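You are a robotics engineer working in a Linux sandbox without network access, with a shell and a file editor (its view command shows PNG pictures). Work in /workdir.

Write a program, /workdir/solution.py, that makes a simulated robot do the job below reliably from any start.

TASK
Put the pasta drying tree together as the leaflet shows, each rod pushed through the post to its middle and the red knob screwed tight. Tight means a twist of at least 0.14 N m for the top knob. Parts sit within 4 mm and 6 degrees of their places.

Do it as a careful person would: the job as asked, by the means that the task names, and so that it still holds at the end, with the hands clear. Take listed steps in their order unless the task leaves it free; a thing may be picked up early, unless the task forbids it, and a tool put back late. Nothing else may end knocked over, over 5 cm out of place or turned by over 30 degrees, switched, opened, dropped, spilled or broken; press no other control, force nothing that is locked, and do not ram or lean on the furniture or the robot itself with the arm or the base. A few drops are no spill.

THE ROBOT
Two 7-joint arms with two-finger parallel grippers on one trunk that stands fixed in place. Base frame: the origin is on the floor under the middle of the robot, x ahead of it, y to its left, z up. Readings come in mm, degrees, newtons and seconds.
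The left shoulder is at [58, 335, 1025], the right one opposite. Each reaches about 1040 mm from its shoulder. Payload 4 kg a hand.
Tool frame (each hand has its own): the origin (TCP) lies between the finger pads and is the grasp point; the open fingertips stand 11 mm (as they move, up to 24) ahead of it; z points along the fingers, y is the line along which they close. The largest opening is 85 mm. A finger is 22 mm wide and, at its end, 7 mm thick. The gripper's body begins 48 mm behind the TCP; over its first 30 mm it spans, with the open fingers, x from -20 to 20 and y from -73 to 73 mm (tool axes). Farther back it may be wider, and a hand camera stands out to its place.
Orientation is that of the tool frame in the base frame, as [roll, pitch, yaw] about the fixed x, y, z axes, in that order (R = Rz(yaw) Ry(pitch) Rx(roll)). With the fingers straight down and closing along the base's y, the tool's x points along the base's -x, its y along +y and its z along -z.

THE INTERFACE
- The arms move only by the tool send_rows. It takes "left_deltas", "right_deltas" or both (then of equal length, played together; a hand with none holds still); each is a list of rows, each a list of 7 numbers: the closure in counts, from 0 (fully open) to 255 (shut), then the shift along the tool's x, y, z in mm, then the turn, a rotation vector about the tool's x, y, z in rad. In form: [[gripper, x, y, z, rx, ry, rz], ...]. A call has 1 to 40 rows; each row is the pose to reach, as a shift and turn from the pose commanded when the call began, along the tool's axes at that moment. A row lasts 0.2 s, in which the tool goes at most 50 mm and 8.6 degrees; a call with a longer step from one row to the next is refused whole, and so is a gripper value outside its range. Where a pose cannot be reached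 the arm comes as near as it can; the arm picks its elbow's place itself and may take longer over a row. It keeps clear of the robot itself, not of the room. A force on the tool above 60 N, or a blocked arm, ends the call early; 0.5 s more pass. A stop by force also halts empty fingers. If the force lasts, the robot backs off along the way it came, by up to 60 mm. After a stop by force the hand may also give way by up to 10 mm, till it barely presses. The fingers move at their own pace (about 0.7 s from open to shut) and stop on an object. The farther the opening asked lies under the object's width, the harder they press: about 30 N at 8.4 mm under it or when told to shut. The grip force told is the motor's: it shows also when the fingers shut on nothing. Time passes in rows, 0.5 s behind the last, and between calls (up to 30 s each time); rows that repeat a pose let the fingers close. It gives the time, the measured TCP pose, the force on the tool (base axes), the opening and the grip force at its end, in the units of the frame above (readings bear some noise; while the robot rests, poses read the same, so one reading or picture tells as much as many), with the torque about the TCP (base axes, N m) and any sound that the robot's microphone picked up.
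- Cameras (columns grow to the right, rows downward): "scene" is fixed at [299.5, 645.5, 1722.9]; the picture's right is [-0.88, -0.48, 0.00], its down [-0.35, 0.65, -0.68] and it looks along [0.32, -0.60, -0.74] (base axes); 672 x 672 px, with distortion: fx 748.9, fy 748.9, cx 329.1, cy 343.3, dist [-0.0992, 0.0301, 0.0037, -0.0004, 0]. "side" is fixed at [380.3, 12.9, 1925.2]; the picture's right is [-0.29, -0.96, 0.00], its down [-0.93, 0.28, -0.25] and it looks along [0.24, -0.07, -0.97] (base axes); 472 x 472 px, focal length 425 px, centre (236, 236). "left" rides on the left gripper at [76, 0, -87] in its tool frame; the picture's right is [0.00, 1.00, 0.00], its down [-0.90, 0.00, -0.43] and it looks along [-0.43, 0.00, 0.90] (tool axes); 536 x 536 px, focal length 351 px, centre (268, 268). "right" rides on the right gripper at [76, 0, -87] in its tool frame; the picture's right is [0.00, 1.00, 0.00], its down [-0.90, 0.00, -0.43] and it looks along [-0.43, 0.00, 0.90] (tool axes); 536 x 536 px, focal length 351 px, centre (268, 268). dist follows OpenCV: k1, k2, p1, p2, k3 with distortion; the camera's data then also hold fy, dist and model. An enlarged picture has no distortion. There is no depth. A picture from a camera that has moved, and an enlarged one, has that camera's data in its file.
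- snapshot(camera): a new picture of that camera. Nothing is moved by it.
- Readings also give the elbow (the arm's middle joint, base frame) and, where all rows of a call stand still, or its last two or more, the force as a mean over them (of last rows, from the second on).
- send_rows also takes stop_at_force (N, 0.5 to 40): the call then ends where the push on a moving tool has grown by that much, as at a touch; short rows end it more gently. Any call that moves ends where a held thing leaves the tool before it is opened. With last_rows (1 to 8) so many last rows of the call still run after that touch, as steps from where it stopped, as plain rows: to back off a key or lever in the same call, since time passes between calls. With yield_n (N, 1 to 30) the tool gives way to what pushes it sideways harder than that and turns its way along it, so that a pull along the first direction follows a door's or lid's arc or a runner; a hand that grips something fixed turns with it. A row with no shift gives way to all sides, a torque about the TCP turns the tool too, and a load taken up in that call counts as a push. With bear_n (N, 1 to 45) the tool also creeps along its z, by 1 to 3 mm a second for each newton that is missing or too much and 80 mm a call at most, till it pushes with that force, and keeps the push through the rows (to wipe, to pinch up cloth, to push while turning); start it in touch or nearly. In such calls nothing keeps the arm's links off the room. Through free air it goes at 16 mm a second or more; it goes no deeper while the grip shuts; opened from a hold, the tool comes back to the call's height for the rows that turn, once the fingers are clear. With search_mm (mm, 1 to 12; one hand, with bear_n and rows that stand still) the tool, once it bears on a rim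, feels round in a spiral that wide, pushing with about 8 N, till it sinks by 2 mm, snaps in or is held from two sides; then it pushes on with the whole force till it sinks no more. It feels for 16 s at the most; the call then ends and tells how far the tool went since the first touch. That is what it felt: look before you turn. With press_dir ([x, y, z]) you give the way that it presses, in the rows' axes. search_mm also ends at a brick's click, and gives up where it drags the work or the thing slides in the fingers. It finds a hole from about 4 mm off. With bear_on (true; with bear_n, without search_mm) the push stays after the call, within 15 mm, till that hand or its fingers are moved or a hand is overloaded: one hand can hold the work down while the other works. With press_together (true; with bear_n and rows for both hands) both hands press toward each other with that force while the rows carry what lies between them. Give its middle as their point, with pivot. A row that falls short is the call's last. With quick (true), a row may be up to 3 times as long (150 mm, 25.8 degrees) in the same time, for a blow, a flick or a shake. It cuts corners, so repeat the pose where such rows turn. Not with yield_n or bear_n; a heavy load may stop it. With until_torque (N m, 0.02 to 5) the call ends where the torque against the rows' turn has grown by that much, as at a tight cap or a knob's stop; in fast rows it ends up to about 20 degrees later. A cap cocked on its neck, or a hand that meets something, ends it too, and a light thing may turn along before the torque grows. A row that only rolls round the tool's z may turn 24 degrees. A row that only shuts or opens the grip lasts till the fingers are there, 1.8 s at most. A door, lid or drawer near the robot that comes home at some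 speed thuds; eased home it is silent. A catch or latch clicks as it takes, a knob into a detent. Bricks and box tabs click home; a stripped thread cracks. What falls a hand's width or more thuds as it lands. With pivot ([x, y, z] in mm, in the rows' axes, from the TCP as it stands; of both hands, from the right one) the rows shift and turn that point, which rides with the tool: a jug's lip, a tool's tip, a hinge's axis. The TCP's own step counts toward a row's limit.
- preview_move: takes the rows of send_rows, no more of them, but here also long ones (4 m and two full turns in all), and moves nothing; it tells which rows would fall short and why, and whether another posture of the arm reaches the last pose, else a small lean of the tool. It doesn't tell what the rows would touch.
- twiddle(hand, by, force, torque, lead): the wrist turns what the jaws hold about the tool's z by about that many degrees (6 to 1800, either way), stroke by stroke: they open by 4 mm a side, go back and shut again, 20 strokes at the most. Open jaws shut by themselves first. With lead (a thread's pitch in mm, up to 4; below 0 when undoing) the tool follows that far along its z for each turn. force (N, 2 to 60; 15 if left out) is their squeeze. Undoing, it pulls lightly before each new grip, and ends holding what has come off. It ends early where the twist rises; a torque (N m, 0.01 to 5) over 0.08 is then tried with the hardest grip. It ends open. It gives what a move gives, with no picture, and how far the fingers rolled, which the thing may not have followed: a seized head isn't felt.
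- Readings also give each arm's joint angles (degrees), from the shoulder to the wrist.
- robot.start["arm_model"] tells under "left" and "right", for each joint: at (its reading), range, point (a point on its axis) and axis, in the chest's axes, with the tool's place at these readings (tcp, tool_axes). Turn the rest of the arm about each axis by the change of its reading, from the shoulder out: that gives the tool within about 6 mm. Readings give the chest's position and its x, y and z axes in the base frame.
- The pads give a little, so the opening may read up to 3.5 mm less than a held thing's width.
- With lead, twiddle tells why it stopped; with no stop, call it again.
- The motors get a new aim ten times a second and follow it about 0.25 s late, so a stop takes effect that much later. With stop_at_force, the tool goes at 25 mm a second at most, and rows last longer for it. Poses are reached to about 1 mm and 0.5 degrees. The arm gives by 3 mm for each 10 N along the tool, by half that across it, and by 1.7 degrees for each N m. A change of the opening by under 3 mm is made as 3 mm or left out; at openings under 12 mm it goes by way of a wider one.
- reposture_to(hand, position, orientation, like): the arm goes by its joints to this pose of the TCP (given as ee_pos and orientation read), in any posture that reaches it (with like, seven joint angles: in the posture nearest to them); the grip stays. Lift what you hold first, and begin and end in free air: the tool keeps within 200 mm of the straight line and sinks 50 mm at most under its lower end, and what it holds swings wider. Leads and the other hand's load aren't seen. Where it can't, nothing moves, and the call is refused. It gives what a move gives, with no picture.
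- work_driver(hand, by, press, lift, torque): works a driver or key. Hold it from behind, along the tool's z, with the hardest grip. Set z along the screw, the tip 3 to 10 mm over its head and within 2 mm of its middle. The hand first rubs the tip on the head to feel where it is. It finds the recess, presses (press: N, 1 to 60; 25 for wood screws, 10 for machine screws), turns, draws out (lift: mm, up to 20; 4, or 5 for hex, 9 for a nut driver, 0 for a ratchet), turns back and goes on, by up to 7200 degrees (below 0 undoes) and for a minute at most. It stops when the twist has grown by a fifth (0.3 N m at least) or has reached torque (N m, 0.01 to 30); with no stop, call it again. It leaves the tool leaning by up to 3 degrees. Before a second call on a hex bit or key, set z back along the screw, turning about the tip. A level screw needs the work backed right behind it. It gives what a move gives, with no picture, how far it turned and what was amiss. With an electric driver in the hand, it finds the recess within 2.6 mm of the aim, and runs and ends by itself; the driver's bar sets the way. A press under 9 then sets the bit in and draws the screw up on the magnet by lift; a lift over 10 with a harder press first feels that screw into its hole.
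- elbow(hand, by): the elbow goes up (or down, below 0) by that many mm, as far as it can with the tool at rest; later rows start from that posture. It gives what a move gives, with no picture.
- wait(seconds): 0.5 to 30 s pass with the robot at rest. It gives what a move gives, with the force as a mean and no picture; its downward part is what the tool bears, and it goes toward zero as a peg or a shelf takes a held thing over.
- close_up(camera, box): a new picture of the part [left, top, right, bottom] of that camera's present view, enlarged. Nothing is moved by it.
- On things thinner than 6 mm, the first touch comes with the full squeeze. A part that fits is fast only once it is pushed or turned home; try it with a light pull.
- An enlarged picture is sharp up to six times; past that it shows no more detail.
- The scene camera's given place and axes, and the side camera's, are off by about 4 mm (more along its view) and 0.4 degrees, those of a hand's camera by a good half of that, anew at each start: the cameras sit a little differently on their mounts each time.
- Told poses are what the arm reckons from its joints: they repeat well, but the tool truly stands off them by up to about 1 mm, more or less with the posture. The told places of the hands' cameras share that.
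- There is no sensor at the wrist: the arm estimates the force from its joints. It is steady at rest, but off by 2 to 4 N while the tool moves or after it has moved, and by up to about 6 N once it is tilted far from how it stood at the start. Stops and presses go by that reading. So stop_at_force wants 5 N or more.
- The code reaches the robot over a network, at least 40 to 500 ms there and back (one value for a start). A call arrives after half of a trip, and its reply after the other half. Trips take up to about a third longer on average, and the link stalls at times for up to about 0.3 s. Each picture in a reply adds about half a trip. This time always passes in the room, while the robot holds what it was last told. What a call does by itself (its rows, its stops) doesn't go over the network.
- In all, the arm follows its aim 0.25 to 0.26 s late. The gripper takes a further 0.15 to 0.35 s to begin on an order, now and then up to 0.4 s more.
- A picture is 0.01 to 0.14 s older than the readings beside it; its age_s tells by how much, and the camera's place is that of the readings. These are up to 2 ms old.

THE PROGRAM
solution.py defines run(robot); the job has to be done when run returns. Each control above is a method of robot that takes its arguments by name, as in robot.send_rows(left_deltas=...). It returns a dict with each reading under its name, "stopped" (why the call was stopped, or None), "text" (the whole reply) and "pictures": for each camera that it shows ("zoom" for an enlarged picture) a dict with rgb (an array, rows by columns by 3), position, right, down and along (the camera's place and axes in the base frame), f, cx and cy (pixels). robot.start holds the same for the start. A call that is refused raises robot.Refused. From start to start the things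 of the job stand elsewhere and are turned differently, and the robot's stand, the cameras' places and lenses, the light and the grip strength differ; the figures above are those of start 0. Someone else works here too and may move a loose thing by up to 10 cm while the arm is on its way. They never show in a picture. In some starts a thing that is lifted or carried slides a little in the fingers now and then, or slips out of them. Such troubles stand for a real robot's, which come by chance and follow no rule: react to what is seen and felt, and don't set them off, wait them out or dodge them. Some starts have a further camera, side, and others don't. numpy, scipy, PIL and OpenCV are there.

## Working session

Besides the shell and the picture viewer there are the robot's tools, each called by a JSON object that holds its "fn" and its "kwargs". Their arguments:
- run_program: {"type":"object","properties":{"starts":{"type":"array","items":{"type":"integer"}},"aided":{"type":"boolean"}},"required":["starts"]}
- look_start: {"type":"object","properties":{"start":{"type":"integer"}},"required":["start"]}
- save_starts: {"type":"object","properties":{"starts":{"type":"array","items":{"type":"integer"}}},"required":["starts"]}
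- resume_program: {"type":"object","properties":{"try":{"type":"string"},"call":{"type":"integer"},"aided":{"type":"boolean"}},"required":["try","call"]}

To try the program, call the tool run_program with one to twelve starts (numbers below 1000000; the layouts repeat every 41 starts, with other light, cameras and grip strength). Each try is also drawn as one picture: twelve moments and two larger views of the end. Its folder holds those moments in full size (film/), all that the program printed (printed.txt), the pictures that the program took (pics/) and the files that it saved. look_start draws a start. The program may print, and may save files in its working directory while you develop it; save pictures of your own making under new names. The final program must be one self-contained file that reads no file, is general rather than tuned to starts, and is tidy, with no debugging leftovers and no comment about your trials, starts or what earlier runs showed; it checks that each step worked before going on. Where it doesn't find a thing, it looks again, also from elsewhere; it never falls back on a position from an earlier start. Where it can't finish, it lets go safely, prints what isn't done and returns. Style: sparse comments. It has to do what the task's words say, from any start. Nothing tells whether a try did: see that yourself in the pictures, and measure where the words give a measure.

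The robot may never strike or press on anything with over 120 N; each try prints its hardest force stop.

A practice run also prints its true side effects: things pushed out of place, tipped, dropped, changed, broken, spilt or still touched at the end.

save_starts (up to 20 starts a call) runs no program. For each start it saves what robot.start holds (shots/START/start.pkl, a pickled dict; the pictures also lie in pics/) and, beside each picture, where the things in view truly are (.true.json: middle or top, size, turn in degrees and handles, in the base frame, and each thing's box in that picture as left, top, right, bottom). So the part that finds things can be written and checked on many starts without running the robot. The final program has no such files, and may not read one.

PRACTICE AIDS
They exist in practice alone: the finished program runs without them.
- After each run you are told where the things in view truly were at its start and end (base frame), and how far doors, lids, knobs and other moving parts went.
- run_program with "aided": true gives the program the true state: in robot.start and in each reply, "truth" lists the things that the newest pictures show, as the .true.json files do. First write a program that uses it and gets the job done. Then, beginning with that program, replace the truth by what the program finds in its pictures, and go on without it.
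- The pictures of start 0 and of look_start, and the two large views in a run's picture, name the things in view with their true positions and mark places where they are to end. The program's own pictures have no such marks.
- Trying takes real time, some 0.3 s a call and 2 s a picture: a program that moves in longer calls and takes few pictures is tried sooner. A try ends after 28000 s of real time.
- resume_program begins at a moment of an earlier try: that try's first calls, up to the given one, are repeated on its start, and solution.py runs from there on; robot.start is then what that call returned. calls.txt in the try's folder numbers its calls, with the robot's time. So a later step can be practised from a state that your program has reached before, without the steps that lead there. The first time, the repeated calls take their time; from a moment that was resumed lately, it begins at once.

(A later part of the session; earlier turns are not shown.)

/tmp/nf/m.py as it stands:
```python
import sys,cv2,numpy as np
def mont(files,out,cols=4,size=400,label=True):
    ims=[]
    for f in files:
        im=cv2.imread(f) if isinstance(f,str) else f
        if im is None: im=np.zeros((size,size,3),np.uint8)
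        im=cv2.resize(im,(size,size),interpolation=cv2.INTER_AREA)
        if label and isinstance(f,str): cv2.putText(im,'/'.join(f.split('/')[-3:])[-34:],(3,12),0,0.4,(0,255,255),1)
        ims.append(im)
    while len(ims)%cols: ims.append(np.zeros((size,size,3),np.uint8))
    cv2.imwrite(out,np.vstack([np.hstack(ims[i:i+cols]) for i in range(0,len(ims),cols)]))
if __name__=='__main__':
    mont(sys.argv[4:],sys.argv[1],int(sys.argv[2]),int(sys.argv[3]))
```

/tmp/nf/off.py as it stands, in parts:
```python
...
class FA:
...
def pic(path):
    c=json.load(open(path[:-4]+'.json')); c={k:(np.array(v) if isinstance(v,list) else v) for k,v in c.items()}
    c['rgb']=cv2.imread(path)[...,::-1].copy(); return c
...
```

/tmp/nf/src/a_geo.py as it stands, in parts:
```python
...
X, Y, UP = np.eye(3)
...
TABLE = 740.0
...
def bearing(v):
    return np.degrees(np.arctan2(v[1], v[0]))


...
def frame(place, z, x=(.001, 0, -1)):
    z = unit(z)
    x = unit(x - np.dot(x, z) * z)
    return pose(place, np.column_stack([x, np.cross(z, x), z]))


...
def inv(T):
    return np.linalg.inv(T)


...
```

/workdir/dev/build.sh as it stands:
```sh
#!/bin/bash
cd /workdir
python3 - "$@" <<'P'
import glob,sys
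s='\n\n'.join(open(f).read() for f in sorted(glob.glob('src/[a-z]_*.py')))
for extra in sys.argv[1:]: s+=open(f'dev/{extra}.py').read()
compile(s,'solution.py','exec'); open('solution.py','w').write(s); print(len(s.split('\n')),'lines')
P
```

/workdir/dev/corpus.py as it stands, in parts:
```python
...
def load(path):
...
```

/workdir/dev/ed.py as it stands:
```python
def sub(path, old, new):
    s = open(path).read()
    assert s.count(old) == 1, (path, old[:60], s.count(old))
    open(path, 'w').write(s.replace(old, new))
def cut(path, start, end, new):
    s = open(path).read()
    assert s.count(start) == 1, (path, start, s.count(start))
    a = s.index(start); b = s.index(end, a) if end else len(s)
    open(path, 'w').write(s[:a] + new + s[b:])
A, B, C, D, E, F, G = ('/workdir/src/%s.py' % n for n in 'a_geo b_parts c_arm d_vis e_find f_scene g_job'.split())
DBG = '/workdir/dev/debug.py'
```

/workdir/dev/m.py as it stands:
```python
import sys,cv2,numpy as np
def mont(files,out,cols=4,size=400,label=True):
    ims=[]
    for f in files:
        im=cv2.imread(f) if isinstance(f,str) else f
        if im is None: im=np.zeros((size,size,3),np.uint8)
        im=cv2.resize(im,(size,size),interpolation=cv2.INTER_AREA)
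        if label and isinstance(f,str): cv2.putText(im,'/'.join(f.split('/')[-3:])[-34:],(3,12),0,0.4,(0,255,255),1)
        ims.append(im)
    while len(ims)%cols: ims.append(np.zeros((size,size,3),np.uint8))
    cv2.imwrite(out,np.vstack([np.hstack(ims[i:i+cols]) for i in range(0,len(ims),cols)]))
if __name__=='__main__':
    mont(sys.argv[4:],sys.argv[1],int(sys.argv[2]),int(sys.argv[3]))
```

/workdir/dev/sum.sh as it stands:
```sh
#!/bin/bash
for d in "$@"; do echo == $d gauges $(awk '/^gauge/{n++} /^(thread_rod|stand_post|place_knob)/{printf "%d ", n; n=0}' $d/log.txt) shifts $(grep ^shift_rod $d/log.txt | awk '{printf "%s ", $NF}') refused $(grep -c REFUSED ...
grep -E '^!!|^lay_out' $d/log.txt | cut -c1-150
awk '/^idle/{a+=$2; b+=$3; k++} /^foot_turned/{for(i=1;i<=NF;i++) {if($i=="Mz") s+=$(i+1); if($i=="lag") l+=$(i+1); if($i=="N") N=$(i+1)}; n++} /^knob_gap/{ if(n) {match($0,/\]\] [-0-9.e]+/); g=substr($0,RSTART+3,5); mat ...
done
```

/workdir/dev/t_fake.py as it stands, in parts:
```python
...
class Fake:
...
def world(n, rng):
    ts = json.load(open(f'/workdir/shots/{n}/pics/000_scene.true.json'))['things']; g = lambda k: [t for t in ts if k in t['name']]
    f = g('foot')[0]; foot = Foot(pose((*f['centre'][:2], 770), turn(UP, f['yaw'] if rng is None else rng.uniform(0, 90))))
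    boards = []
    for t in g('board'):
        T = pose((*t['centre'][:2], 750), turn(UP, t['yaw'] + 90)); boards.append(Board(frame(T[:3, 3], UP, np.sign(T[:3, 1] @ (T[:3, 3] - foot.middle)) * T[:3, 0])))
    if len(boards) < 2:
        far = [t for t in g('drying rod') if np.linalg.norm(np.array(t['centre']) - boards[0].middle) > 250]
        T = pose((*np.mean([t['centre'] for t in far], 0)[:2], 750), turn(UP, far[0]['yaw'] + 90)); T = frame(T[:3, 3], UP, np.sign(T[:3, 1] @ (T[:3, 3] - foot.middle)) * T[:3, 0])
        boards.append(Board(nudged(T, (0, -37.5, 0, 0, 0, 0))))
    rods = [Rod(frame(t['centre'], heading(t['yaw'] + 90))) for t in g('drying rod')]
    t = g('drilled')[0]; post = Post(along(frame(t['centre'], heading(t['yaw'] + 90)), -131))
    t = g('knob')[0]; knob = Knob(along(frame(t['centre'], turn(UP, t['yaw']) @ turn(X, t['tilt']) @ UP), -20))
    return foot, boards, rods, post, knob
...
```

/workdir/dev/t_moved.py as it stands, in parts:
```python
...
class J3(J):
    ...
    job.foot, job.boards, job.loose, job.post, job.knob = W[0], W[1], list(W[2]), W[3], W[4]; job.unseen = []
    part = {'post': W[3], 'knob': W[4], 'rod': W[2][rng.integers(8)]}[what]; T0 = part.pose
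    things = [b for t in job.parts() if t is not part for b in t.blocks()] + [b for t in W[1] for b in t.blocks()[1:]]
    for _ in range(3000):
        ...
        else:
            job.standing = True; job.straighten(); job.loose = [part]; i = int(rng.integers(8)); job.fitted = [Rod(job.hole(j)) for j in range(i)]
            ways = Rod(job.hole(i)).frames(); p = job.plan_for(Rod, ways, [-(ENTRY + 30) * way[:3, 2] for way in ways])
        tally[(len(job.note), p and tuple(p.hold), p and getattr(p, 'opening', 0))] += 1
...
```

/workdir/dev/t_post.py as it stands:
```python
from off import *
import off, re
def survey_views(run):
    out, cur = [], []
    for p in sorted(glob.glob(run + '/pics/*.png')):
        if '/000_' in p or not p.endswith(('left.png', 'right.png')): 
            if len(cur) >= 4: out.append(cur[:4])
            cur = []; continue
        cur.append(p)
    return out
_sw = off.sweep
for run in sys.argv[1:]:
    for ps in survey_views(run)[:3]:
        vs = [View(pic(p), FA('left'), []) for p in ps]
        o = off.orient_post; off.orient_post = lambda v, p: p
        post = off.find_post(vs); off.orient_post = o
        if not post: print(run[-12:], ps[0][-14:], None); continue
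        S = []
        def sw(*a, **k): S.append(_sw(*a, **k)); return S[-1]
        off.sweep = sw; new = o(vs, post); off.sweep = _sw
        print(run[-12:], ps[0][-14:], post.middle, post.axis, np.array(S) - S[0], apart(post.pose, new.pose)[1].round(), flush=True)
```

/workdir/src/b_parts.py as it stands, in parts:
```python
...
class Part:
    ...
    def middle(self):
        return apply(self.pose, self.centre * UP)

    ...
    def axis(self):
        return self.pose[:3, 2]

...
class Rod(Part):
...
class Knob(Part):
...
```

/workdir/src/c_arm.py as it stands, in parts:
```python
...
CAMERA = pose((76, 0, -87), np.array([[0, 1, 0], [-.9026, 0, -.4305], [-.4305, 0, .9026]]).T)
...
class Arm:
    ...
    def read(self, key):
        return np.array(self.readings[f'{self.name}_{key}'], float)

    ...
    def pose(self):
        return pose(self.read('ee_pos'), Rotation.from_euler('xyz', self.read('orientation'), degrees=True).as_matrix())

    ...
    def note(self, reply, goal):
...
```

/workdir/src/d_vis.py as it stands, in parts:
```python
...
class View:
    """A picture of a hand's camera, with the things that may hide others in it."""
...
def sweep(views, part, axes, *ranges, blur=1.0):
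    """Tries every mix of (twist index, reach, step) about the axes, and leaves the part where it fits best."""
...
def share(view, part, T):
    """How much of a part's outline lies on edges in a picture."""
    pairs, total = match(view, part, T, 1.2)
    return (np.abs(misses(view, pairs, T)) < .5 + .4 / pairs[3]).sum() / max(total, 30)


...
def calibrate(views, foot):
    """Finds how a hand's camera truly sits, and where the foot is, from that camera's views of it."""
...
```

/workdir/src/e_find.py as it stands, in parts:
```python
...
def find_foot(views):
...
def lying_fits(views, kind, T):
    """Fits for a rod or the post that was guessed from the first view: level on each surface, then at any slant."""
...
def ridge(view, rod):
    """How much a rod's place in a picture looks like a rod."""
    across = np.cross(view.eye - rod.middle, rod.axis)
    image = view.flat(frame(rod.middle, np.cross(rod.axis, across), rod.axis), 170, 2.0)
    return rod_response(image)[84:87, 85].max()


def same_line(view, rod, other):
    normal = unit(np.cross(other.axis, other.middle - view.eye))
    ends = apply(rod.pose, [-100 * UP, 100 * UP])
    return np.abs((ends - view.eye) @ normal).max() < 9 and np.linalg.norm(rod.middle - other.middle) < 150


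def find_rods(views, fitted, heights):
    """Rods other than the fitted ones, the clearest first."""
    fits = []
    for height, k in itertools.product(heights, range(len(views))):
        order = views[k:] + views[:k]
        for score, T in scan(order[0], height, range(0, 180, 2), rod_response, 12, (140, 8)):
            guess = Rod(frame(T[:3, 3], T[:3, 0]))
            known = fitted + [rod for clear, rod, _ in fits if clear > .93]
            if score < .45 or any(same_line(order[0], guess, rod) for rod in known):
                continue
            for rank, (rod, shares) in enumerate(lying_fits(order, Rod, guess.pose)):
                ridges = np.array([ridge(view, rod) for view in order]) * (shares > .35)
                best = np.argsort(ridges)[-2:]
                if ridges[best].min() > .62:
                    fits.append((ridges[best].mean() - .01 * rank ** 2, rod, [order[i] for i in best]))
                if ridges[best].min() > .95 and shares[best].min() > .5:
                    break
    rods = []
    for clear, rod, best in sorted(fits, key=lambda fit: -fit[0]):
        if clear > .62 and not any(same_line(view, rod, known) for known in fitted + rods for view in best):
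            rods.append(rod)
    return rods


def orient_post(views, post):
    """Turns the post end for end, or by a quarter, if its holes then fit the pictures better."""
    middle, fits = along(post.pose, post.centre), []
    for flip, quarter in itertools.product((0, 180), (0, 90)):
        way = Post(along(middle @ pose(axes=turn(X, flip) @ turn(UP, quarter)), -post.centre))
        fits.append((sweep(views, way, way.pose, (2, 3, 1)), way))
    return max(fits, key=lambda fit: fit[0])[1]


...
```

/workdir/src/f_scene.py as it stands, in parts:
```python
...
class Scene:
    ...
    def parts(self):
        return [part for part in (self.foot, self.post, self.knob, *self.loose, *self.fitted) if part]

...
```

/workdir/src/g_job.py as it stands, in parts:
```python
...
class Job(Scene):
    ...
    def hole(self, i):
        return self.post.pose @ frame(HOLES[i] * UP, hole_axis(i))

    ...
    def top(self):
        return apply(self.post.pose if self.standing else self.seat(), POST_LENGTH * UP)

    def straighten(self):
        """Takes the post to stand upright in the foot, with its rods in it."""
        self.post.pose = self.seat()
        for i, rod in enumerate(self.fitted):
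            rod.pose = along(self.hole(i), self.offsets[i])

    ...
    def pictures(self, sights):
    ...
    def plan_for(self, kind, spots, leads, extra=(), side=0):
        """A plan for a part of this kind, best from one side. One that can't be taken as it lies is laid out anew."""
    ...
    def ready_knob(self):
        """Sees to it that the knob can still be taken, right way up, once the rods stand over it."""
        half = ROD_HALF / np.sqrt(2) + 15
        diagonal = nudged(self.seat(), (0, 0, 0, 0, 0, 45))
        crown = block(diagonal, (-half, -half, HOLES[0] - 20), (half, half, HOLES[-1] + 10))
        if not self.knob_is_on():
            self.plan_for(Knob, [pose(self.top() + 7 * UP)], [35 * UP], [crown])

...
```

```bash
cd /workdir/dev && sed -i 's/survey_views(run)\[:3\]/survey_views(run)[3:8]/' t_post.py && python3 t_post.py ../runs/033_start87
```

```text
/033_start87 s/130_left.png [ 727.89 -141.08  785.73] [-0.32  0.94  0.14] [  0.   -66.42  35.64 -66.61] 180.0
/033_start87 s/191_left.png [ 727.08 -141.28  785.34] [-0.32  0.94  0.14] [  0.   -67.03  40.8  -65.04] 180.0
/033_start87 s/275_left.png [ 731.98 -159.41  783.49] [-0.31  0.94  0.13] [  0.   -76.53  16.42 -75.14] 180.0
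/033_start87 s/355_left.png [ 726.16 -143.91  786.44] [-0.31  0.94  0.13] [  0.   -58.25  41.31 -55.65] 180.0
/033_start87 s/434_left.png [ 726.82 -144.86  785.08] [-0.31  0.94  0.13] [  0.   -69.65  42.87 -67.47] 180.0
```

```bash
cd /workdir/dev && python3 - <<'P'
from ed import *
sub(E, "sweep(views, way, way.pose, (2, 3, 1))", "sweep(views, way, way.pose, (2, 8, 1))")
P
python3 t_post.py ../runs/033_start87; cd .. && dev/build.sh debug fault; df -h /workdir | tail -1
```

```text
/033_start87 s/130_left.png [ 727.89 -141.08  785.73] [-0.32  0.94  0.14] [  0.   -66.42  35.64 -66.61] 180.0
/033_start87 s/191_left.png [ 727.08 -141.28  785.34] [-0.32  0.94  0.14] [  0.   -67.03  40.8  -65.04] 180.0
/033_start87 s/275_left.png [ 731.98 -159.41  783.49] [-0.31  0.94  0.13] [  0.   -57.65  16.42 -59.06] 180.0
/033_start87 s/355_left.png [ 726.16 -143.91  786.44] [-0.31  0.94  0.13] [  0.   -58.25  41.31 -55.65] 180.0
/033_start87 s/434_left.png [ 726.82 -144.86  785.08] [-0.31  0.94  0.13] [  0.   -69.65  42.87 -67.47] 180.0
2131 lines
/dev/vda        252G  4.8G   77G   6% /
```

{"fn": "run_program", "kwargs": {"starts": [87,89,90,91], "aided": true}}

```text
start 87: the program crashed; ended at 802 s after 450 calls; force stops 0; side effects: none; picture: runs/034_start87/film.png
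truly, at the start (base frame, mm): marble foot middle [689.0, -41.0, 755.0], turned -162.0 degrees; drilled post middle [707.0, 143.0, 766.0], turned -91.0 degrees; drying rod middle [708.0, 346.0, 769.0], turned -91.0 degrees; drying rod middle [708.0, 301.0, 769.0], turned -91.0 degrees; drying rod middle [707.0, 256.0, 769.0], turned -91.0 degrees; drying rod middle [707.0, 211.0, 769.0], turned -91.0 degrees; drying rod middle [691.0, -431.0, 769.0], turned -89.0 degrees; drying rod middle [691.0, -386.0, 769.0], turned -89.0 degrees; drying rod middle [690.0, -341.0, 769.0], turned -89.0 degrees; drying rod middle [689.0, -296.0, 769.0], turned -89.0 degrees; top knob middle [608.0, -240.0, 770.0], turned -53.0 degrees; post board middle [707.0, 241.0, 755.0], turned -91.0 degrees
truly, at the end (base frame, mm): marble foot middle [689.0, -41.0, 755.0], turned -162.0 degrees; drilled post middle [689.0, -41.0, 877.0], turned 18.0 degrees; drying rod middle [688.0, -39.0, 890.0], turned -162.0 degrees; drying rod middle [689.0, -40.0, 970.0], turned -163.0 degrees; drying rod middle [688.0, -37.0, 930.0], turned 18.0 degrees; drying rod middle [689.0, -40.0, 850.0], turned -162.0 degrees; drying rod middle [688.0, -41.0, 830.0], turned -71.0 degrees; drying rod middle [689.0, -40.0, 950.0], turned -72.0 degrees; drying rod middle [687.0, -41.0, 870.0], turned -72.0 degrees; drying rod middle [688.0, -41.0, 910.0], turned -72.0 degrees; top knob middle [690.0, -677.0, 760.0], turned 107.0 degrees; rod board middle [690.0, -327.0, 755.0], turned -89.0 degrees; post board middle [707.0, 240.0, 755.0], turned -90.0 degrees
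injected drop post [693. -21. 929.]
stand the post: the post slipped out of the left hand
injected drop rod [675. 187. 890.]
fit rod 4: the rod slipped out of the left hand
fit rod 6: the left hand met something on its way to the rod
injected drop knob [ 645. -153. 1028.]
screw the knob on: the knob slipped out of the right hand
Traceback (most recent call last):
  File "solution.py", line 2104, in run
    spy = _Spy(robot); _run(spy); print('time', spy.time, 'calls', spy.calls, 'cpu', round(_t.process_time()), 'MB', __import__('resource').getrusage(0).ru_maxrss // 1000)
                       ~~~~^^^^^
  File "solution.py", line 1950, in run
    job.survey(1 + attempt // 3)
    ~~~~~~~~~~^^^^^^^^^^^^^^^^^^
  File "solution.py", line 1472, in survey
    if n >= rounds and len(views) > 1 and self.identify(views):
                                          ~~~~~~~~~~~~~^^^^^^^
  File "solution.py", line 2020, in g
    try: r = f(self, *a, **k)
             ~^^^^^^^^^^^^^^^
  File "solution.py", line 1494, in identify
    self.locate_knob(views)
    ~~~~~~~~~~~~~~~~^^^^^^^
  File "solution.py", line 1539, in locate_knob
    self.knob_gap(arm)
    ~~~~~~~~~~~~~^^^^^
  File "solution.py", line 2020, in g
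    try: r = f(self, *a, **k)
             ~^^^^^^^^^^^^^^^
  File "solution.py", line 1825, in knob_gap
    self.knob.pose = frame(self.top() + 4 * UP, self.post.axis)
    ^^^^^^^^^^^^^^
AttributeError: 'NoneType' object has no attribute 'pose' and no __dict__ for setting new attributes

start 89: the program ran to its end; ended at 2471 s after 1184 calls; force stops 0; side effects: pasta knob on the floor; picture: runs/034_start89/film.png
truly, at the start (base frame, mm): marble foot middle [719.0, 58.0, 755.0], turned -34.0 degrees; drilled post middle [688.0, 245.0, 766.0], turned -88.0 degrees; drying rod middle [680.0, 448.0, 769.0], turned -88.0 degrees; drying rod middle [682.0, 403.0, 769.0], turned -88.0 degrees; drying rod middle [683.0, 358.0, 769.0], turned -88.0 degrees; drying rod middle [685.0, 313.0, 769.0], turned -88.0 degrees; drying rod middle [698.0, -354.0, 769.0], turned -82.0 degrees; drying rod middle [691.0, -310.0, 769.0], turned -82.0 degrees; drying rod middle [685.0, -265.0, 769.0], turned -82.0 degrees; drying rod middle [678.0, -221.0, 769.0], turned -82.0 degrees; top knob middle [772.0, -72.0, 758.0], turned -149.0 degrees; rod board middle [683.0, -250.0, 755.0], turned -82.0 degrees; post board middle [684.0, 343.0, 755.0], turned -88.0 degrees
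truly, at the end (base frame, mm): marble foot middle [719.0, 58.0, 755.0], turned -34.0 degrees; drilled post middle [688.0, 245.0, 766.0], turned -88.0 degrees; drying rod middle [680.0, 448.0, 769.0], turned -88.0 degrees; drying rod middle [682.0, 403.0, 769.0], turned -88.0 degrees; drying rod middle [683.0, 358.0, 769.0], turned -88.0 degrees; drying rod middle [685.0, 313.0, 769.0], turned -88.0 degrees; drying rod middle [698.0, -354.0, 769.0], turned -82.0 degrees; drying rod middle [691.0, -310.0, 769.0], turned -82.0 degrees; drying rod middle [685.0, -265.0, 769.0], turned -82.0 degrees; drying rod middle [678.0, -221.0, 769.0], turned -82.0 degrees; top knob middle [299.0, -63.0, 18.0], turned -84.0 degrees; post board middle [684.0, 343.0, 755.0], turned -88.0 degrees
injected drop knob [712. -95. 835.]
get the knob ready: the knob slipped out of the left hand
get the knob ready: no knob is to be seen
get the knob ready: no knob is to be seen
get the knob ready: no knob is to be seen
get the knob ready: no knob is to be seen
get the knob ready: no knob is to be seen
get the knob ready: no knob is to be seen
Not done: get the knob ready, stand the post, fit rod 1, fit rod 2, fit rod 3, fit rod 4, fit rod 5, fit rod 6, fit rod 7, fit rod 8, screw the knob on, check the rods, clear the hands
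time 2470.4 calls 1184 cpu 501 MB 426

start 90: the program ran to its end; ended at 1666 s after 801 calls; force stops 0; side effects: none; picture: runs/034_start90/film.png
truly, at the start (base frame, mm): marble foot middle [664.0, -14.0, 755.0], turned -89.0 degrees; drilled post middle [696.0, 140.0, 766.0], turned -93.0 degrees; drying rod middle [707.0, 342.0, 769.0], turned -93.0 degrees; drying rod middle [704.0, 297.0, 769.0], turned -93.0 degrees; drying rod middle [702.0, 252.0, 769.0], turned -93.0 degrees; drying rod middle [699.0, 208.0, 769.0], turned -93.0 degrees; drying rod middle [682.0, -408.0, 769.0], turned -90.0 degrees; drying rod middle [681.0, -363.0, 769.0], turned -90.0 degrees; drying rod middle [681.0, -318.0, 769.0], turned -90.0 degrees; drying rod middle [681.0, -273.0, 769.0], turned -90.0 degrees; top knob middle [728.0, -154.0, 760.0], turned -141.0 degrees; rod board middle [681.0, -303.0, 755.0], turned -90.0 degrees; post board middle [701.0, 237.0, 755.0], turned -93.0 degrees
truly, at the end (base frame, mm): marble foot middle [665.0, -14.0, 755.0], turned -89.0 degrees; drilled post middle [665.0, -14.0, 877.0], turned 180.0 degrees; drying rod middle [665.0, -12.0, 890.0], turned 179.0 degrees; drying rod middle [665.0, -14.0, 970.0], turned 179.0 degrees; drying rod middle [665.0, -13.0, 930.0], turned 179.0 degrees; drying rod middle [664.0, -13.0, 850.0], turned 179.0 degrees; drying rod middle [664.0, -14.0, 950.0], turned -91.0 degrees; drying rod middle [664.0, -14.0, 910.0], turned -91.0 degrees; drying rod middle [664.0, -14.0, 870.0], turned -91.0 degrees; drying rod middle [665.0, -14.0, 830.0], turned -91.0 degrees; top knob middle [665.0, -14.0, 1016.0], turned -122.0 degrees; rod board middle [681.0, -303.0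, 755.0], turned -90.0 degrees
injected drop post [689. 140. 916.]
stand the post: the post slipped out of the left hand
injected drop rod [692. 208. 878.]
fit rod 4: the rod slipped out of the left hand
fit rod 6: the left hand met something on its way to the rod
fit rod 6: the left hand met something on its way to the rod
fit rod 6: the left hand was stopped (stopped in row 2 (left hand): the held thing left the tool; the commanded pose is now the measured one)
injected drop knob [ 644. -251.  820.]
screw the knob on: the knob slipped out of the right hand
The tree is put together.
time 1665.7 calls 801 cpu 125 MB 349

start 91: the program ran to its end; ended at 1507 s after 708 calls; force stops 0; side effects: none; picture: runs/034_start91/film.png
truly, at the start (base frame, mm): marble foot middle [698.0, -95.0, 755.0], turned 4.0 degrees; drilled post middle [692.0, 91.0, 766.0], turned -89.0 degrees; drying rod middle [687.0, 294.0, 769.0], turned -89.0 degrees; drying rod middle [688.0, 249.0, 769.0], turned -89.0 degrees; drying rod middle [689.0, 204.0, 769.0], turned -89.0 degrees; drying rod middle [689.0, 159.0, 769.0], turned -89.0 degrees; drying rod middle [668.0, -499.0, 769.0], turned -95.0 degrees; drying rod middle [673.0, -454.0, 769.0], turned -95.0 degrees; drying rod middle [677.0, -409.0, 769.0], turned -95.0 degrees; drying rod middle [681.0, -364.0, 769.0], turned -95.0 degrees; top knob middle [597.0, -263.0, 770.0], turned -103.0 degrees; post board middle [689.0, 189.0, 755.0], turned -89.0 degrees; rod board middle [678.0, -394.0, 755.0], turned -95.0 degrees
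truly, at the end (base frame, mm): marble foot middle [698.0, -95.0, 755.0], turned 4.0 degrees; drilled post middle [698.0, -95.0, 877.0], turned 4.0 degrees; drying rod middle [698.0, -95.0, 930.0], turned -176.0 degrees; drying rod middle [698.0, -93.0, 890.0], turned -176.0 degrees; drying rod middle [698.0, -95.0, 970.0], turned -177.0 degrees; drying rod middle [698.0, -94.0, 850.0], turned -177.0 degrees; drying rod middle [698.0, -95.0, 870.0], turned -86.0 degrees; drying rod middle [697.0, -95.0, 950.0], turned -86.0 degrees; drying rod middle [697.0, -95.0, 910.0], turned -86.0 degrees; drying rod middle [698.0, -95.0, 830.0], turned -85.0 degrees; top knob middle [698.0, -95.0, 1016.0], turned -48.0 degrees; rod board middle [678.0, -395.0, 755.0], turned -95.0 degrees
injected drop post [695.  41. 918.]
stand the post: the post slipped out of the left hand
injected drop rod [696. 165. 849.]
fit rod 4: the rod slipped out of the left hand
screw the knob on: the knob isn't where it was
injected drop knob [ 651. -300. 1056.]
screw the knob on: the knob slipped out of the right hand
The tree is put together.
time 1506.0 calls 708 cpu 74 MB 304
```

```bash
cd /workdir/dev && python3 - <<'P'
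from ed import *
sub(G, """        self.knob.pose = frame(self.top() + 4 * UP, self.post.axis)
""", """        self.knob = self.knob or Knob(pose())
        self.knob.pose = frame(self.top() + 4 * UP, self.post.axis)
""")
P
cd ..; dev/sum.sh runs/034_start9* runs/034_start87 | grep ==; for s in 87 90 91; do echo "--- $s"; grep -E '^(identify|plan_for|grasp|!!|==|lay_out)' runs/034_start$s/log.txt | grep -B3 -A2 -E '^!! (grasp|thread_rod.*stopped)' | grep -v '^!! [tp]' | cut -c1-235 | tail -14; done
```

```text
== runs/034_start90 gauges 2 2 1 1 1 1 2 2 1 2 shifts 1 3 4 refused 7 footturn 0 blind 0
== runs/034_start91 gauges 2 1 1 1 1 1 1 1 2 2 shifts 0 refused 0 footturn 0 blind 0
== runs/034_start87 gauges 2 1 1 1 1 1 2 2 1 shifts refused 0 footturn 0 blind 0
--- 87
plan_for call 263 t=489.0 cpu 0.2 right Hold(height=-45, pitch=-24, sink=12, rise=0) cost -32 at [ 685.5 -297.3  769. ] pick 1/66 place 18/66 roll 0
grasp call 271 t=503.1 cpu 0.2 [[100]] [-0.5 -0.2  0. ] gap 9.7
plan_for call 288 t=533.8 cpu 0.6 left Hold(height=-45, pitch=-38, sink=12, rise=7) cost 7 at [708.9 300.2 769. ] pick -0/52 place -72/52 roll -0
!! grasp call 294 t=544.2: the left hand met something on its way to the rod
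!! measure_rods call 318 t=588.0: rod 6 isn't to be seen in the post
--- 90
plan_for call 330 t=680.9 cpu 0.2 right Hold(height=-45, pitch=-24, sink=12, rise=0) cost -35 at [ 680.9 -363.4  769. ] pick 1/66 place 1/66 roll 0
grasp call 338 t=696.9 cpu 0.1 [[100]] [-1.1  1.   0. ] gap 10.1
plan_for call 354 t=728.0 cpu 0.6 left Hold(height=-45, pitch=-38, sink=12, rise=7) cost 9 at [702.8 297.9 769. ] pick -3/52 place -89/52 roll -0
!! grasp call 363 t=746.0: the left hand met something on its way to the rod
!! measure_rods call 384 t=790.3: rod 6 isn't to be seen in the post
identify call 384 t=790.3 cpu 8.0 True foot [662.9 -13.7 770. ] 92 post [662.6 -13.6 871.1] standing True loose 3 odd [array([714.6, 230. , 755. ])] fitted 5 knob (array([ 726. , -153.3,  762. ]), 0, array([-2. ,  0.7,  0. ]))
plan_for call 384 t=790.3 cpu 0.6 left Hold(height=-45, pitch=-38, sink=12, rise=7) cost 8 at [707.7 298.  769. ] pick -3/52 place -88/52 roll -0
!! grasp call 391 t=810.5: the left hand met something on its way to the rod
!! let_go call 392 t=811.5: the left hand was stopped (stopped in row 2 (left hand): the held thing left the tool; the commanded pose is now the measured one)
--- 91
plan_for call 342 t=770.5 cpu 0.5 left Hold(height=-45, pitch=-38, sink=12, rise=13) cost 41 at [694.6 160.  755. ] pick -26/52 place -86/52 roll -0
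grasp call 354 t=795.8 cpu 0.2 [[71]] [ -5.2   1.6 -11. ] gap 9.7
plan_for call 373 t=834.6 cpu 0.1 right Hold(height=24.0, pitch=55, sink=12.0, rise=0.0) cost -64 at [ 597.6 -263.5  772. ] pick 60/55 place 60/55 roll -0
!! grasp call 378 t=845.5: the knob isn't where it was
identify call 420 t=931.7 cpu 2.9 True foot [698.7 -96.5 770. ] 94 post [698.7 -96.5 871. ] standing True loose 0 odd [] fitted 8 knob (array([ 587.2, -313.5,  772. ]), 0, array([ 0.2, -0.5,  0. ]))
```

```bash
cd /workdir && for s in 87 90 91; do ls runs/034_start$s | grep -E 'grasp.jpg' | tr '\n' ' '; echo; done; grep -E -B4 '^!! (grasp|let_go)' runs/034_start90/log.txt | grep -E 'send|!!' | cut -c1-200; grep -E -B2 '^!! grasp' runs/034_start87/log.txt | tail -3| cut -c1-200; grep ^identify runs/034_start87/log.txt | cut -c1-250 | tail -3
```

```text
v008_grasp.jpg v013_grasp.jpg v018_grasp.jpg v023_grasp.jpg v028_grasp.jpg v033_grasp.jpg v040_grasp.jpg v045_grasp.jpg v050_grasp.jpg v057_grasp.jpg v064_grasp.jpg v071_grasp.jpg v076_grasp.jpg 
v008_grasp.jpg v013_grasp.jpg v018_grasp.jpg v026_grasp.jpg v035_grasp.jpg v040_grasp.jpg v047_grasp.jpg v056_grasp.jpg v061_grasp.jpg v068_grasp.jpg v079_grasp.jpg v086_grasp.jpg v094_grasp.jpg v099_grasp.jpg v107_grasp.jpg 
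v008_grasp.jpg v013_grasp.jpg v018_grasp.jpg v023_grasp.jpg v028_grasp.jpg v033_grasp.jpg v040_grasp.jpg v045_grasp.jpg v050_grasp.jpg v055_grasp.jpg v060_grasp.jpg v067_grasp.jpg v075_grasp.jpg v083_grasp.jpg 
  363 send l [646.9, 298.6, 795.6] F [-0.8, -0.3, 7.2] M [-0.3, -0.04, -0.4] 25.2 [  1  43  -2 117   1 -18   1] stopped in row 9 (left hand): the force on the tool changed by as much as was asked; the
!! grasp call 363 t=746.0: the left hand met something on its way to the rod
  391 send l [651.5, 299.1, 796.6] F [-2.0, -0.4, 7.3] M [-0.25, -0.16, -0.31] 25.2 [  2  43   0 116   4 -17  -2] stopped in row 9 (left hand): the force on the tool changed by as much as was asked; t
!! grasp call 391 t=810.5: the left hand met something on its way to the rod
!! thread_rod call 391 t=810.5: the left hand met something on its way to the rod
  392 send l [644.4, 301.1, 798.9] F [-0.5, 1.5, 2.5] M [-0.3, -0.1, -0.31] 28.3 [  3  42   1 117   3 -17  -2] stopped in row 2 (left hand): the held thing left the tool; the commanded pose is now the
!! let_go call 392 t=811.5: the left hand was stopped (stopped in row 2 (left hand): the held thing left the tool; the commanded pose is now the measured one)
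  290 repo l [607.1, 300.5, 848.7] F [0.6, -0.9, -0.5] M [0.01, 0.13, 0.22] 28.4 [ 12  33  10 123  10 -14 -15]  dq 88 dt 5.0 miss 2
  294 send l [645.6, 298.3, 803.1] F [-1.4, 0.3, 0.1] M [-0.15, -0.01, 0.09] 28.4 [ 10  42   9 117  10 -18 -16] stopped in row 6 (left hand): the force on the tool changed by as much as was asked; the
!! grasp call 294 t=544.2: the left hand met something on its way to the rod
identify call 99 t=191.8 cpu 16.6 True foot [689.9 -41.3 770. ] 18 post [ 683.3 -164.4  781.7] standing False loose 8 odd [] fitted 0 knob (array([ 608.4, -241.1,  772. ]), 0, array([ 0.4, -1.1,  0. ]))
identify call 240 t=441.2 cpu 8.3 True foot [690.  -41.9 769.8] 108 post [690.4 -41.8 870.9] standing True loose 5 odd [array([701.8, 204.4, 755. ])] fitted 3 knob (array([ 608.4, -241.1,  772. ]), 0, array([ 0.4, -0.1,  0. ]))
identify call 318 t=588.0 cpu 6.9 True foot [689.9 -42.1 769.8] 108 post [690.  -41.7 870.9] standing True loose 3 odd [] fitted 5 knob (array([ 608.4, -241.1,  772. ]), 0, array([ 0.4, -0.1,  0. ]))
```

```bash
cd /workdir && python3 dev/m.py /tmp/a.png 3 560 runs/034_start90/v061_grasp.jpg runs/034_start90/v062_survey.jpg runs/034_start90/v068_grasp.jpg runs/034_start87/v050_grasp.jpg runs/034_start87/v051_survey.jpg runs/034_start91/v067_grasp.jpg; ls runs/034_start90 | grep -E 'v06[0-8]' | tr '\n' ' '
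```

```text
v060_rods.jpg v061_grasp.jpg v062_rods.jpg v063_survey.jpg v064_survey.jpg v065_survey.jpg v066_survey.jpg v067_knob.jpg v068_grasp.jpg [ WARN:0@0.025] global loadsave.cpp:275 findDecoder imread_('runs/034_start90/v062_survey.jpg'): can't open/read file: check file path/integrity
[ WARN:0@0.031] global loadsave.cpp:275 findDecoder imread_('runs/034_start87/v051_survey.jpg'): can't open/read file: check file path/integrity
```

View /tmp/a.png

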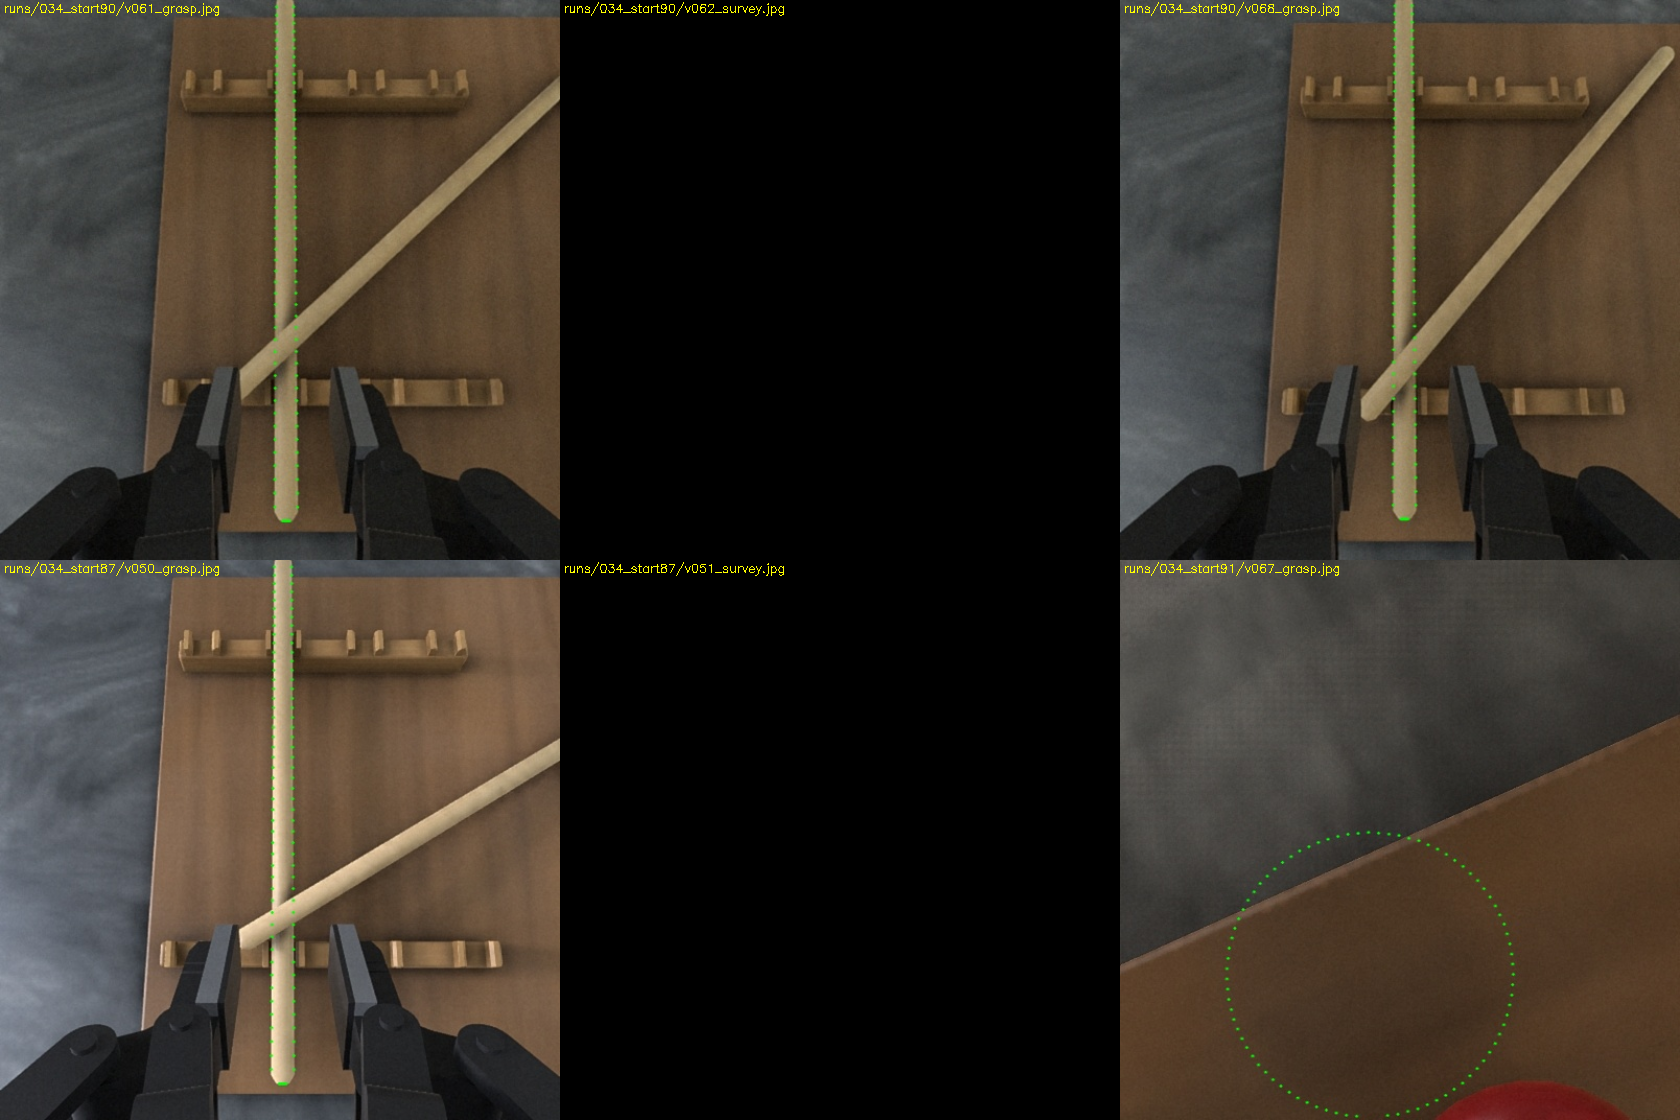

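```bash
cd /workdir/dev && cat > t_stray.py <<'P'
from off import *
import off, re
def surveys(run):
    """Views of each survey, with the mounts from calibrating on the run's own pictures."""
    P = sorted(glob.glob(run + '/pics/*.png'), key=lambda p: int(p.split('/')[-1].split('_')[0])); P = [p for p in P if '/000_' not in p]
    arms = {n: FA(n) for n in ('left', 'right')}
    def view(p, name):
        c = pic(p); a = arms[name]; a.pose = pose(c['position'], np.column_stack([c['right'], c['down'], c['along']])) @ inv(CAMERA)
        return View(c, a, [a])
    first = [view(p, p.split('_')[-1][:-4]) for p in P[:4]]; foot = find_foot(first)
    Z = [p for p in P if 'zoom' in p][:6]
    for name, ps in (('left', Z[:3]), ('right', Z[3:])):
        vs = []
        for p in ps:
            c = pic(p); cam = pose(c['position'], np.column_stack([c['right'], c['down'], c['along']])); vs.append(view(p, name))
        calibrate(vs, foot)
    cur = []
    for p in P[10:]:
        if 'zoom' in p:
            if len(cur) >= 4: yield cur[0], [view(q, q.split('_')[-1][:-4]) for q in cur[:4]]
            cur = []
        else: cur.append(p)
if __name__ == '__main__':
  for run in sys.argv[1:]:
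    for p, vs in list(surveys(run))[2:4]:
        for rod in find_rods(vs, [], [TABLE + 29]):
            if abs(rod.middle[2] - 769) > .5 or abs(rod.axis[0]) < .97:
                print(p[-26:], rod.middle, rod.axis, [round(share(v, rod, rod.pose), 2) for v in vs])
                order = sorted(vs, key=lambda v: -share(v, rod, rod.pose))
                for r, sh in lying_fits(order, Rod, rod.pose): print('     ', r.middle, r.axis, sh, np.round([ridge(v, r) for v in order], 2))
P
python3 t_stray.py ../runs/034_start87 ../runs/034_start90 ../runs/034_start91 2>&1 | tail -50
```

```text
_start87/pics/258_left.png [700.81 205.64 755.  ] [-0.5   0.87  0.  ] [np.float64(0.33), np.float64(0.46), np.float64(0.0), np.float64(0.31)]
      [693.54 213.46 769.  ] [-0.5   0.87 -0.  ] [0.45 0.9  0.23 0.  ] [ 0.92  0.94  0.38 -0.01]
      [701.15 205.42 755.  ] [-0.5   0.87 -0.  ] [0.5  0.97 0.3  0.27] [0.93 1.   0.26 0.  ]
      [706.4  199.72 745.  ] [-0.5   0.87 -0.  ] [0.47 0.93 0.24 0.23] [0.94 0.96 0.21 0.  ]
      [700.65 201.98 765.26] [-0.52  0.85  0.09] [0.92 0.99 0.38 0.  ] [0.98 0.99 0.43 0.  ]
_start87/pics/338_left.png [707.96 198.72 769.  ] [-0.48  0.88 -0.  ] [np.float64(0.88), np.float64(0.39), np.float64(0.0), np.float64(0.18)]
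      [707.31 199.43 769.  ] [-0.48  0.88 -0.  ] [0.9  0.49 0.4  0.  ] [0.99 0.95 0.19 0.01]
      [709.93 201.86 755.  ] [-0.47  0.88 -0.  ] [0.99 0.46 0.27 0.27] [1.   0.95 0.25 0.01]
      [711.09 204.6  745.  ] [-0.47  0.88 -0.  ] [0.92 0.4  0.22 0.23] [0.98 0.88 0.18 0.  ]
      [708.31 198.89 766.75] [-0.5   0.86  0.11] [0.98 0.98 0.27 0.27] [1.   0.98 0.17 0.01]
_start90/pics/297_left.png [705.8  227.57 755.  ] [-0.63  0.78 -0.  ] [np.float64(0.31), np.float64(0.43), np.float64(0.27), np.float64(0.16)]
      [697.55 234.17 769.  ] [-0.63  0.78 -0.  ] [0.38 0.87 0.   0.21] [ 0.93  0.93 -0.    0.04]
      [711.89 220.15 755.  ] [-0.64  0.77 -0.  ] [0.82 0.36 0.07 0.1 ] [0.98 0.95 0.05 0.07]
      [709.29 224.18 745.  ] [-0.64  0.77 -0.  ] [0.76 0.38 0.27 0.25] [0.93 0.73 0.   0.01]
      [704.41 225.04 770.67] [-0.65  0.76  0.1 ] [1.   0.98 0.33 0.4 ] [0.98 0.97 0.03 0.45]
_start90/pics/414_left.png [714.48 229.92 755.  ] [-0.71  0.7  -0.  ] [np.float64(0.6), np.float64(0.36), np.float64(0.03), np.float64(0.16)]
      [712.48 227.63 769.  ] [-0.73  0.69 -0.  ] [0.33 0.83 0.19 0.  ] [0.86 0.97 0.16 0.  ]
      [714.45 229.88 755.  ] [-0.71  0.7  -0.  ] [0.96 0.48 0.27 0.03] [0.99 0.91 0.02 0.01]
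      [716.94 231.27 745.  ] [-0.71  0.71 -0.  ] [0.89 0.33 0.29 0.2 ] [0.97 0.47 0.09 0.  ]
      [712.55 227.47 771.39] [-0.73  0.68  0.1 ] [0.93 0.91 0.46 0.  ] [0.99 0.99 0.49 0.  ]
_start91/pics/261_left.png [694.6  159.63 764.89] [-0.9   0.43  0.07] [np.float64(0.89), np.float64(1.0), np.float64(0.0), np.float64(0.48)]
      [694.49 159.94 769.  ] [-0.9   0.43  0.07] [0.95 0.84 0.26 0.  ] [1.   1.   0.36 0.  ]
      [694.59 158.87 755.29] [-0.9   0.43  0.07] [1.   0.82 0.34 0.  ] [0.96 0.98 0.08 0.  ]
      [696.42 154.64 745.5 ] [-0.9   0.43  0.07] [0.93 0.27 0.11 0.  ] [0.93 0.   0.11 0.  ]
      [694.55 159.63 764.98] [-0.9   0.43  0.07] [1.   0.89 0.46 0.  ] [1.   1.   0.18 0.  ]
```

```bash
cd /workdir/dev && python3 - <<'P'
from ed import *
sub(E, """                if ridges[best].min() > .62:
                    fits.append((ridges[best].mean() - .01 * rank ** 2, rod, [order[i] for i in best]))
                if ridges[best].min() > .95 and shares[best].min() > .5:
                    break
    rods = []
    for clear, rod, best in sorted(fits, key=lambda fit: -fit[0]):
        if clear > .62 and not any(same_line(view, rod, known) for known in fitted + rods for view in best):
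""", """                clear, misfit = ridges[best].mean() - .01 * rank ** 2, max(.8 - shares[best].min(), 0)
                if min(ridges[best].min(), clear) > .62:
                    fits.append((clear - misfit / 2, rod, [order[i] for i in best]))
                if ridges[best].min() > .95 and misfit < .1:
                    break
    rods = []
    for _, rod, best in sorted(fits, key=lambda fit: -fit[0]):
        if not any(same_line(view, rod, known) for known in fitted + rods for view in best):
""")
P
cat > t_rods.py <<'P'
from t_stray import *
for run in sys.argv[1:]:
    try: p, vs = next(surveys(run))
    except Exception as e: print(run, repr(e)); continue
    t = time.process_time(); rods = find_rods(vs, [], [TABLE + 29])
    n = int(run.split('start')[1]) % 41
    ts = np.array([t['centre'] for t in json.load(open(f'/workdir/shots/{n}/pics/000_scene.true.json'))['things'] if 'drying rod' in t['name']])
    E = np.array([min((r.middle - ts), key=np.linalg.norm) for r in rods[:8]])
    print(run[8:], len(rods), np.abs(E).max(0).round(1), 'slanted', sum(abs(r.axis[2]) > 1e-3 for r in rods[:8]), f'{time.process_time() - t:.0f}s', flush=True)
P
(python3 t_rods.py ../runs/02[689]* > /tmp/r1.txt 2>&1 &); python3 t_rods.py ../runs/03[0234]*; sleep 5; cat /tmp/r1.txt; python3 t_stray.py ../runs/034_start87 ../runs/034_start90 ../runs/034_start91 2>&1 | grep start | cut -c1-90
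```

```text
030_start57 8 [0.8 1.5 0. ] slanted 0 6s
030_start58 8 [1.2 1.6 0. ] slanted 0 5s
030_start59 8 [1.8 0.5 0. ] slanted 0 4s
030_start60 8 [1.  1.1 0. ] slanted 0 5s
032_start57 8 [0.8 1.7 0. ] slanted 0 5s
032_start82 8 [1.9 0.3 0. ] slanted 0 6s
032_start83 8 [1.4 0.9 0. ] slanted 0 9s
032_start86 8 [1.1 0.9 0. ] slanted 0 5s
033_start84 8 [0.8 0.8 0. ] slanted 0 6s
033_start85 9 [1.  1.6 0. ] slanted 0 8s
033_start87 8 [1.4 1.  0. ] slanted 0 4s
033_start88 8 [1.6 3.8 0. ] slanted 0 5s
034_start87 8 [1.1 1.2 0. ] slanted 0 5s
034_start89 8 [1.1 1.9 0. ] slanted 0 4s
034_start90 8 [2.1 1.  0. ] slanted 0 4s
034_start91 8 [0.7 2.  0. ] slanted 0 4s
026_start0 8 [1.1 1.4 0. ] slanted 0 5s
026_start1 8 [2.4 0.7 0. ] slanted 0 5s
026_start11 8 [1.2 1.5 0. ] slanted 0 4s
026_start15 8 [0.9 1.1 0. ] slanted 0 9s
028_start43 8 [0.8 1.3 0. ] slanted 0 4s
028_start46 8 [1.  1.5 0. ] slanted 0 4s
028_start47 8 [0.4 2.4 0. ] slanted 0 12s
028_start48 8 [1.3 2.3 0. ] slanted 0 4s
029_start44 8 [1.  1.3 0. ] slanted 0 4s
029_start53 8 [0.9 0.4 0. ] slanted 0 5s
029_start54 8 [1.2 0.8 0. ] slanted 0 4s
029_start55 8 [1.  1.1 0. ] slanted 0 4s
_start87/pics/258_left.png [701.8  200.59 764.81] [-0.52  0.85  0.1 ] [np.float64(0.91), n
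_start87/pics/338_left.png [708.34 198.95 766.73] [-0.5   0.86  0.11] [np.float64(0.98), n
_start90/pics/297_left.png [704.39 225.04 770.69] [-0.65  0.76  0.1 ] [np.float64(0.96), n
_start90/pics/414_left.png [713.78 226.72 770.34] [-0.73  0.68  0.11] [np.float64(0.89), n
_start91/pics/261_left.png [694.6  159.63 764.89] [-0.9   0.43  0.07] [np.float64(0.89), n
```

```bash
cd /workdir/dev && python3 - <<'P'
from ed import *
p='/workdir/dev/t_moved.py'
sub(p, "{'post': W[3], 'knob': W[4],", "{'post': W[3], 'knob': W[4], 'late': W[4],")
sub(p, "    things = [b for t in job.parts()", """    if what == 'late':
        job.ready_knob(); job.note = []; T0 = part.pose
        job.standing = True; job.straighten(); job.loose = []; job.fitted = [Rod(job.hole(j)) for j in range(8)]; job.offsets = [0] * 8
    things = [b for t in job.parts()""")
sub(p, "        else:\n            job.standing", "        elif what == 'late': p = job.plan_for(Knob, [pose(job.top() + 7 * UP)], [35 * UP])\n        else:\n            job.standing")
P
(python3 t_moved.py late 0 100 > /tmp/r1.txt 2>&1 &); python3 t_moved.py late 100 200; sleep 20; cat /tmp/r1.txt
```

```text
bad 0 of 100
[((0, (24.0, 55, 12.0, 0.0), 52.0), 85), ((0, (24.0, 45, 12.0, 0.0), 52.0), 8), ((0, (24.0, 35, 12.0, 0.0), 52.0), 4), ((0, (24.0, 15, 12.0, 0.0), 52.0), 1), ((0, (24.0, 55, 12.0, 0.0), 43.0), 1), ((0, (24.0, 25, 12.0, 0.0), 52.0), 1)]
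Traceback (most recent call last):
  File "/workdir/dev/t_moved.py", line 15, in <module>
    job.ready_knob(); job.note = []; T0 = part.pose
    ~~~~~~~~~~~~~~^^
  File "/workdir/src/g_job.py", line 290, in ready_knob
    self.plan_for(Knob, [pose(self.top() + 7 * UP)], [35 * UP], [crown])
    ~~~~~~~~~~~~~^^^^^^^^^^^^^^^^^^^^^^^^^^^^^^^^^^^^^^^^^^^^^^^^^^^^^^^
  File "/workdir/src/g_job.py", line 199, in plan_for
    raise Trouble(f"the {kind.name} can't be taken the right way")
off.Trouble: the knob can't be taken the right way
```

```bash
cd /workdir/dev && cat > t_k.py <<'P'
import sys
exec(open('t_moved.py').read().split("what = sys.argv")[0])
bad = 0
for k in range(int(sys.argv[1]), int(sys.argv[2])):
    n = k % 20
    if n not in (7, 11, 15): continue
    rng = np.random.default_rng(k); r = Fake(n); job = J3(r); W = job.W = list(world(n, rng)); job.note = []; t0 = time.process_time()
    job.foot, job.boards, job.loose, job.post, job.knob = W[0], W[1], list(W[2]), W[3], W[4]; job.unseen = []
    at = W[4].middle - W[0].middle, W[4].axis
    try: job.ready_knob()
    except Trouble as e: job.note.append(str(e))
    print(k, n, round(bearing(W[0].pose[:3, 0])), *at, job.note, f'{time.process_time() - t0:.0f}s', flush=True)
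P
python3 t_k.py 0 100
```

```text
7 7 56 [  51.97 -128.29  -11.9 ] [-0.51  0.86  0.05] ['lay'] 4s
11 11 12 [118.83 -61.44 -12.42] [0.91 0.28 0.29] ['lay'] 12s
15 15 62 [  60. -113.  -12.] [-0. -0. -1.] ['lay'] 14s
27 7 63 [  51.97 -128.29  -11.9 ] [-0.51  0.86  0.05] ['lay'] 3s
31 11 81 [118.83 -61.44 -12.42] [0.91 0.28 0.29] ['lay'] 11s
35 15 30 [  60. -113.  -12.] [-0. -0. -1.] ['lay'] 12s
47 7 67 [  51.97 -128.29  -11.9 ] [-0.51  0.86  0.05] ['lay'] 3s
51 11 85 [118.83 -61.44 -12.42] [0.91 0.28 0.29] ['lay'] 10s
55 15 75 [  60. -113.  -12.] [-0. -0. -1.] ['lay'] 12s
67 7 37 [  51.97 -128.29  -11.9 ] [-0.51  0.86  0.05] ['lay'] 3s
71 11 23 [118.83 -61.44 -12.42] [0.91 0.28 0.29] ["the knob can't be taken the right way"] 12s
75 15 19 [  60. -113.  -12.] [-0. -0. -1.] ['lay'] 14s
87 7 51 [  51.97 -128.29  -11.9 ] [-0.51  0.86  0.05] ['lay'] 4s
91 11 25 [118.83 -61.44 -12.42] [0.91 0.28 0.29] ["the knob can't be taken the right way"] 15s
95 15 49 [  60. -113.  -12.] [-0. -0. -1.] ['lay'] 16s
```

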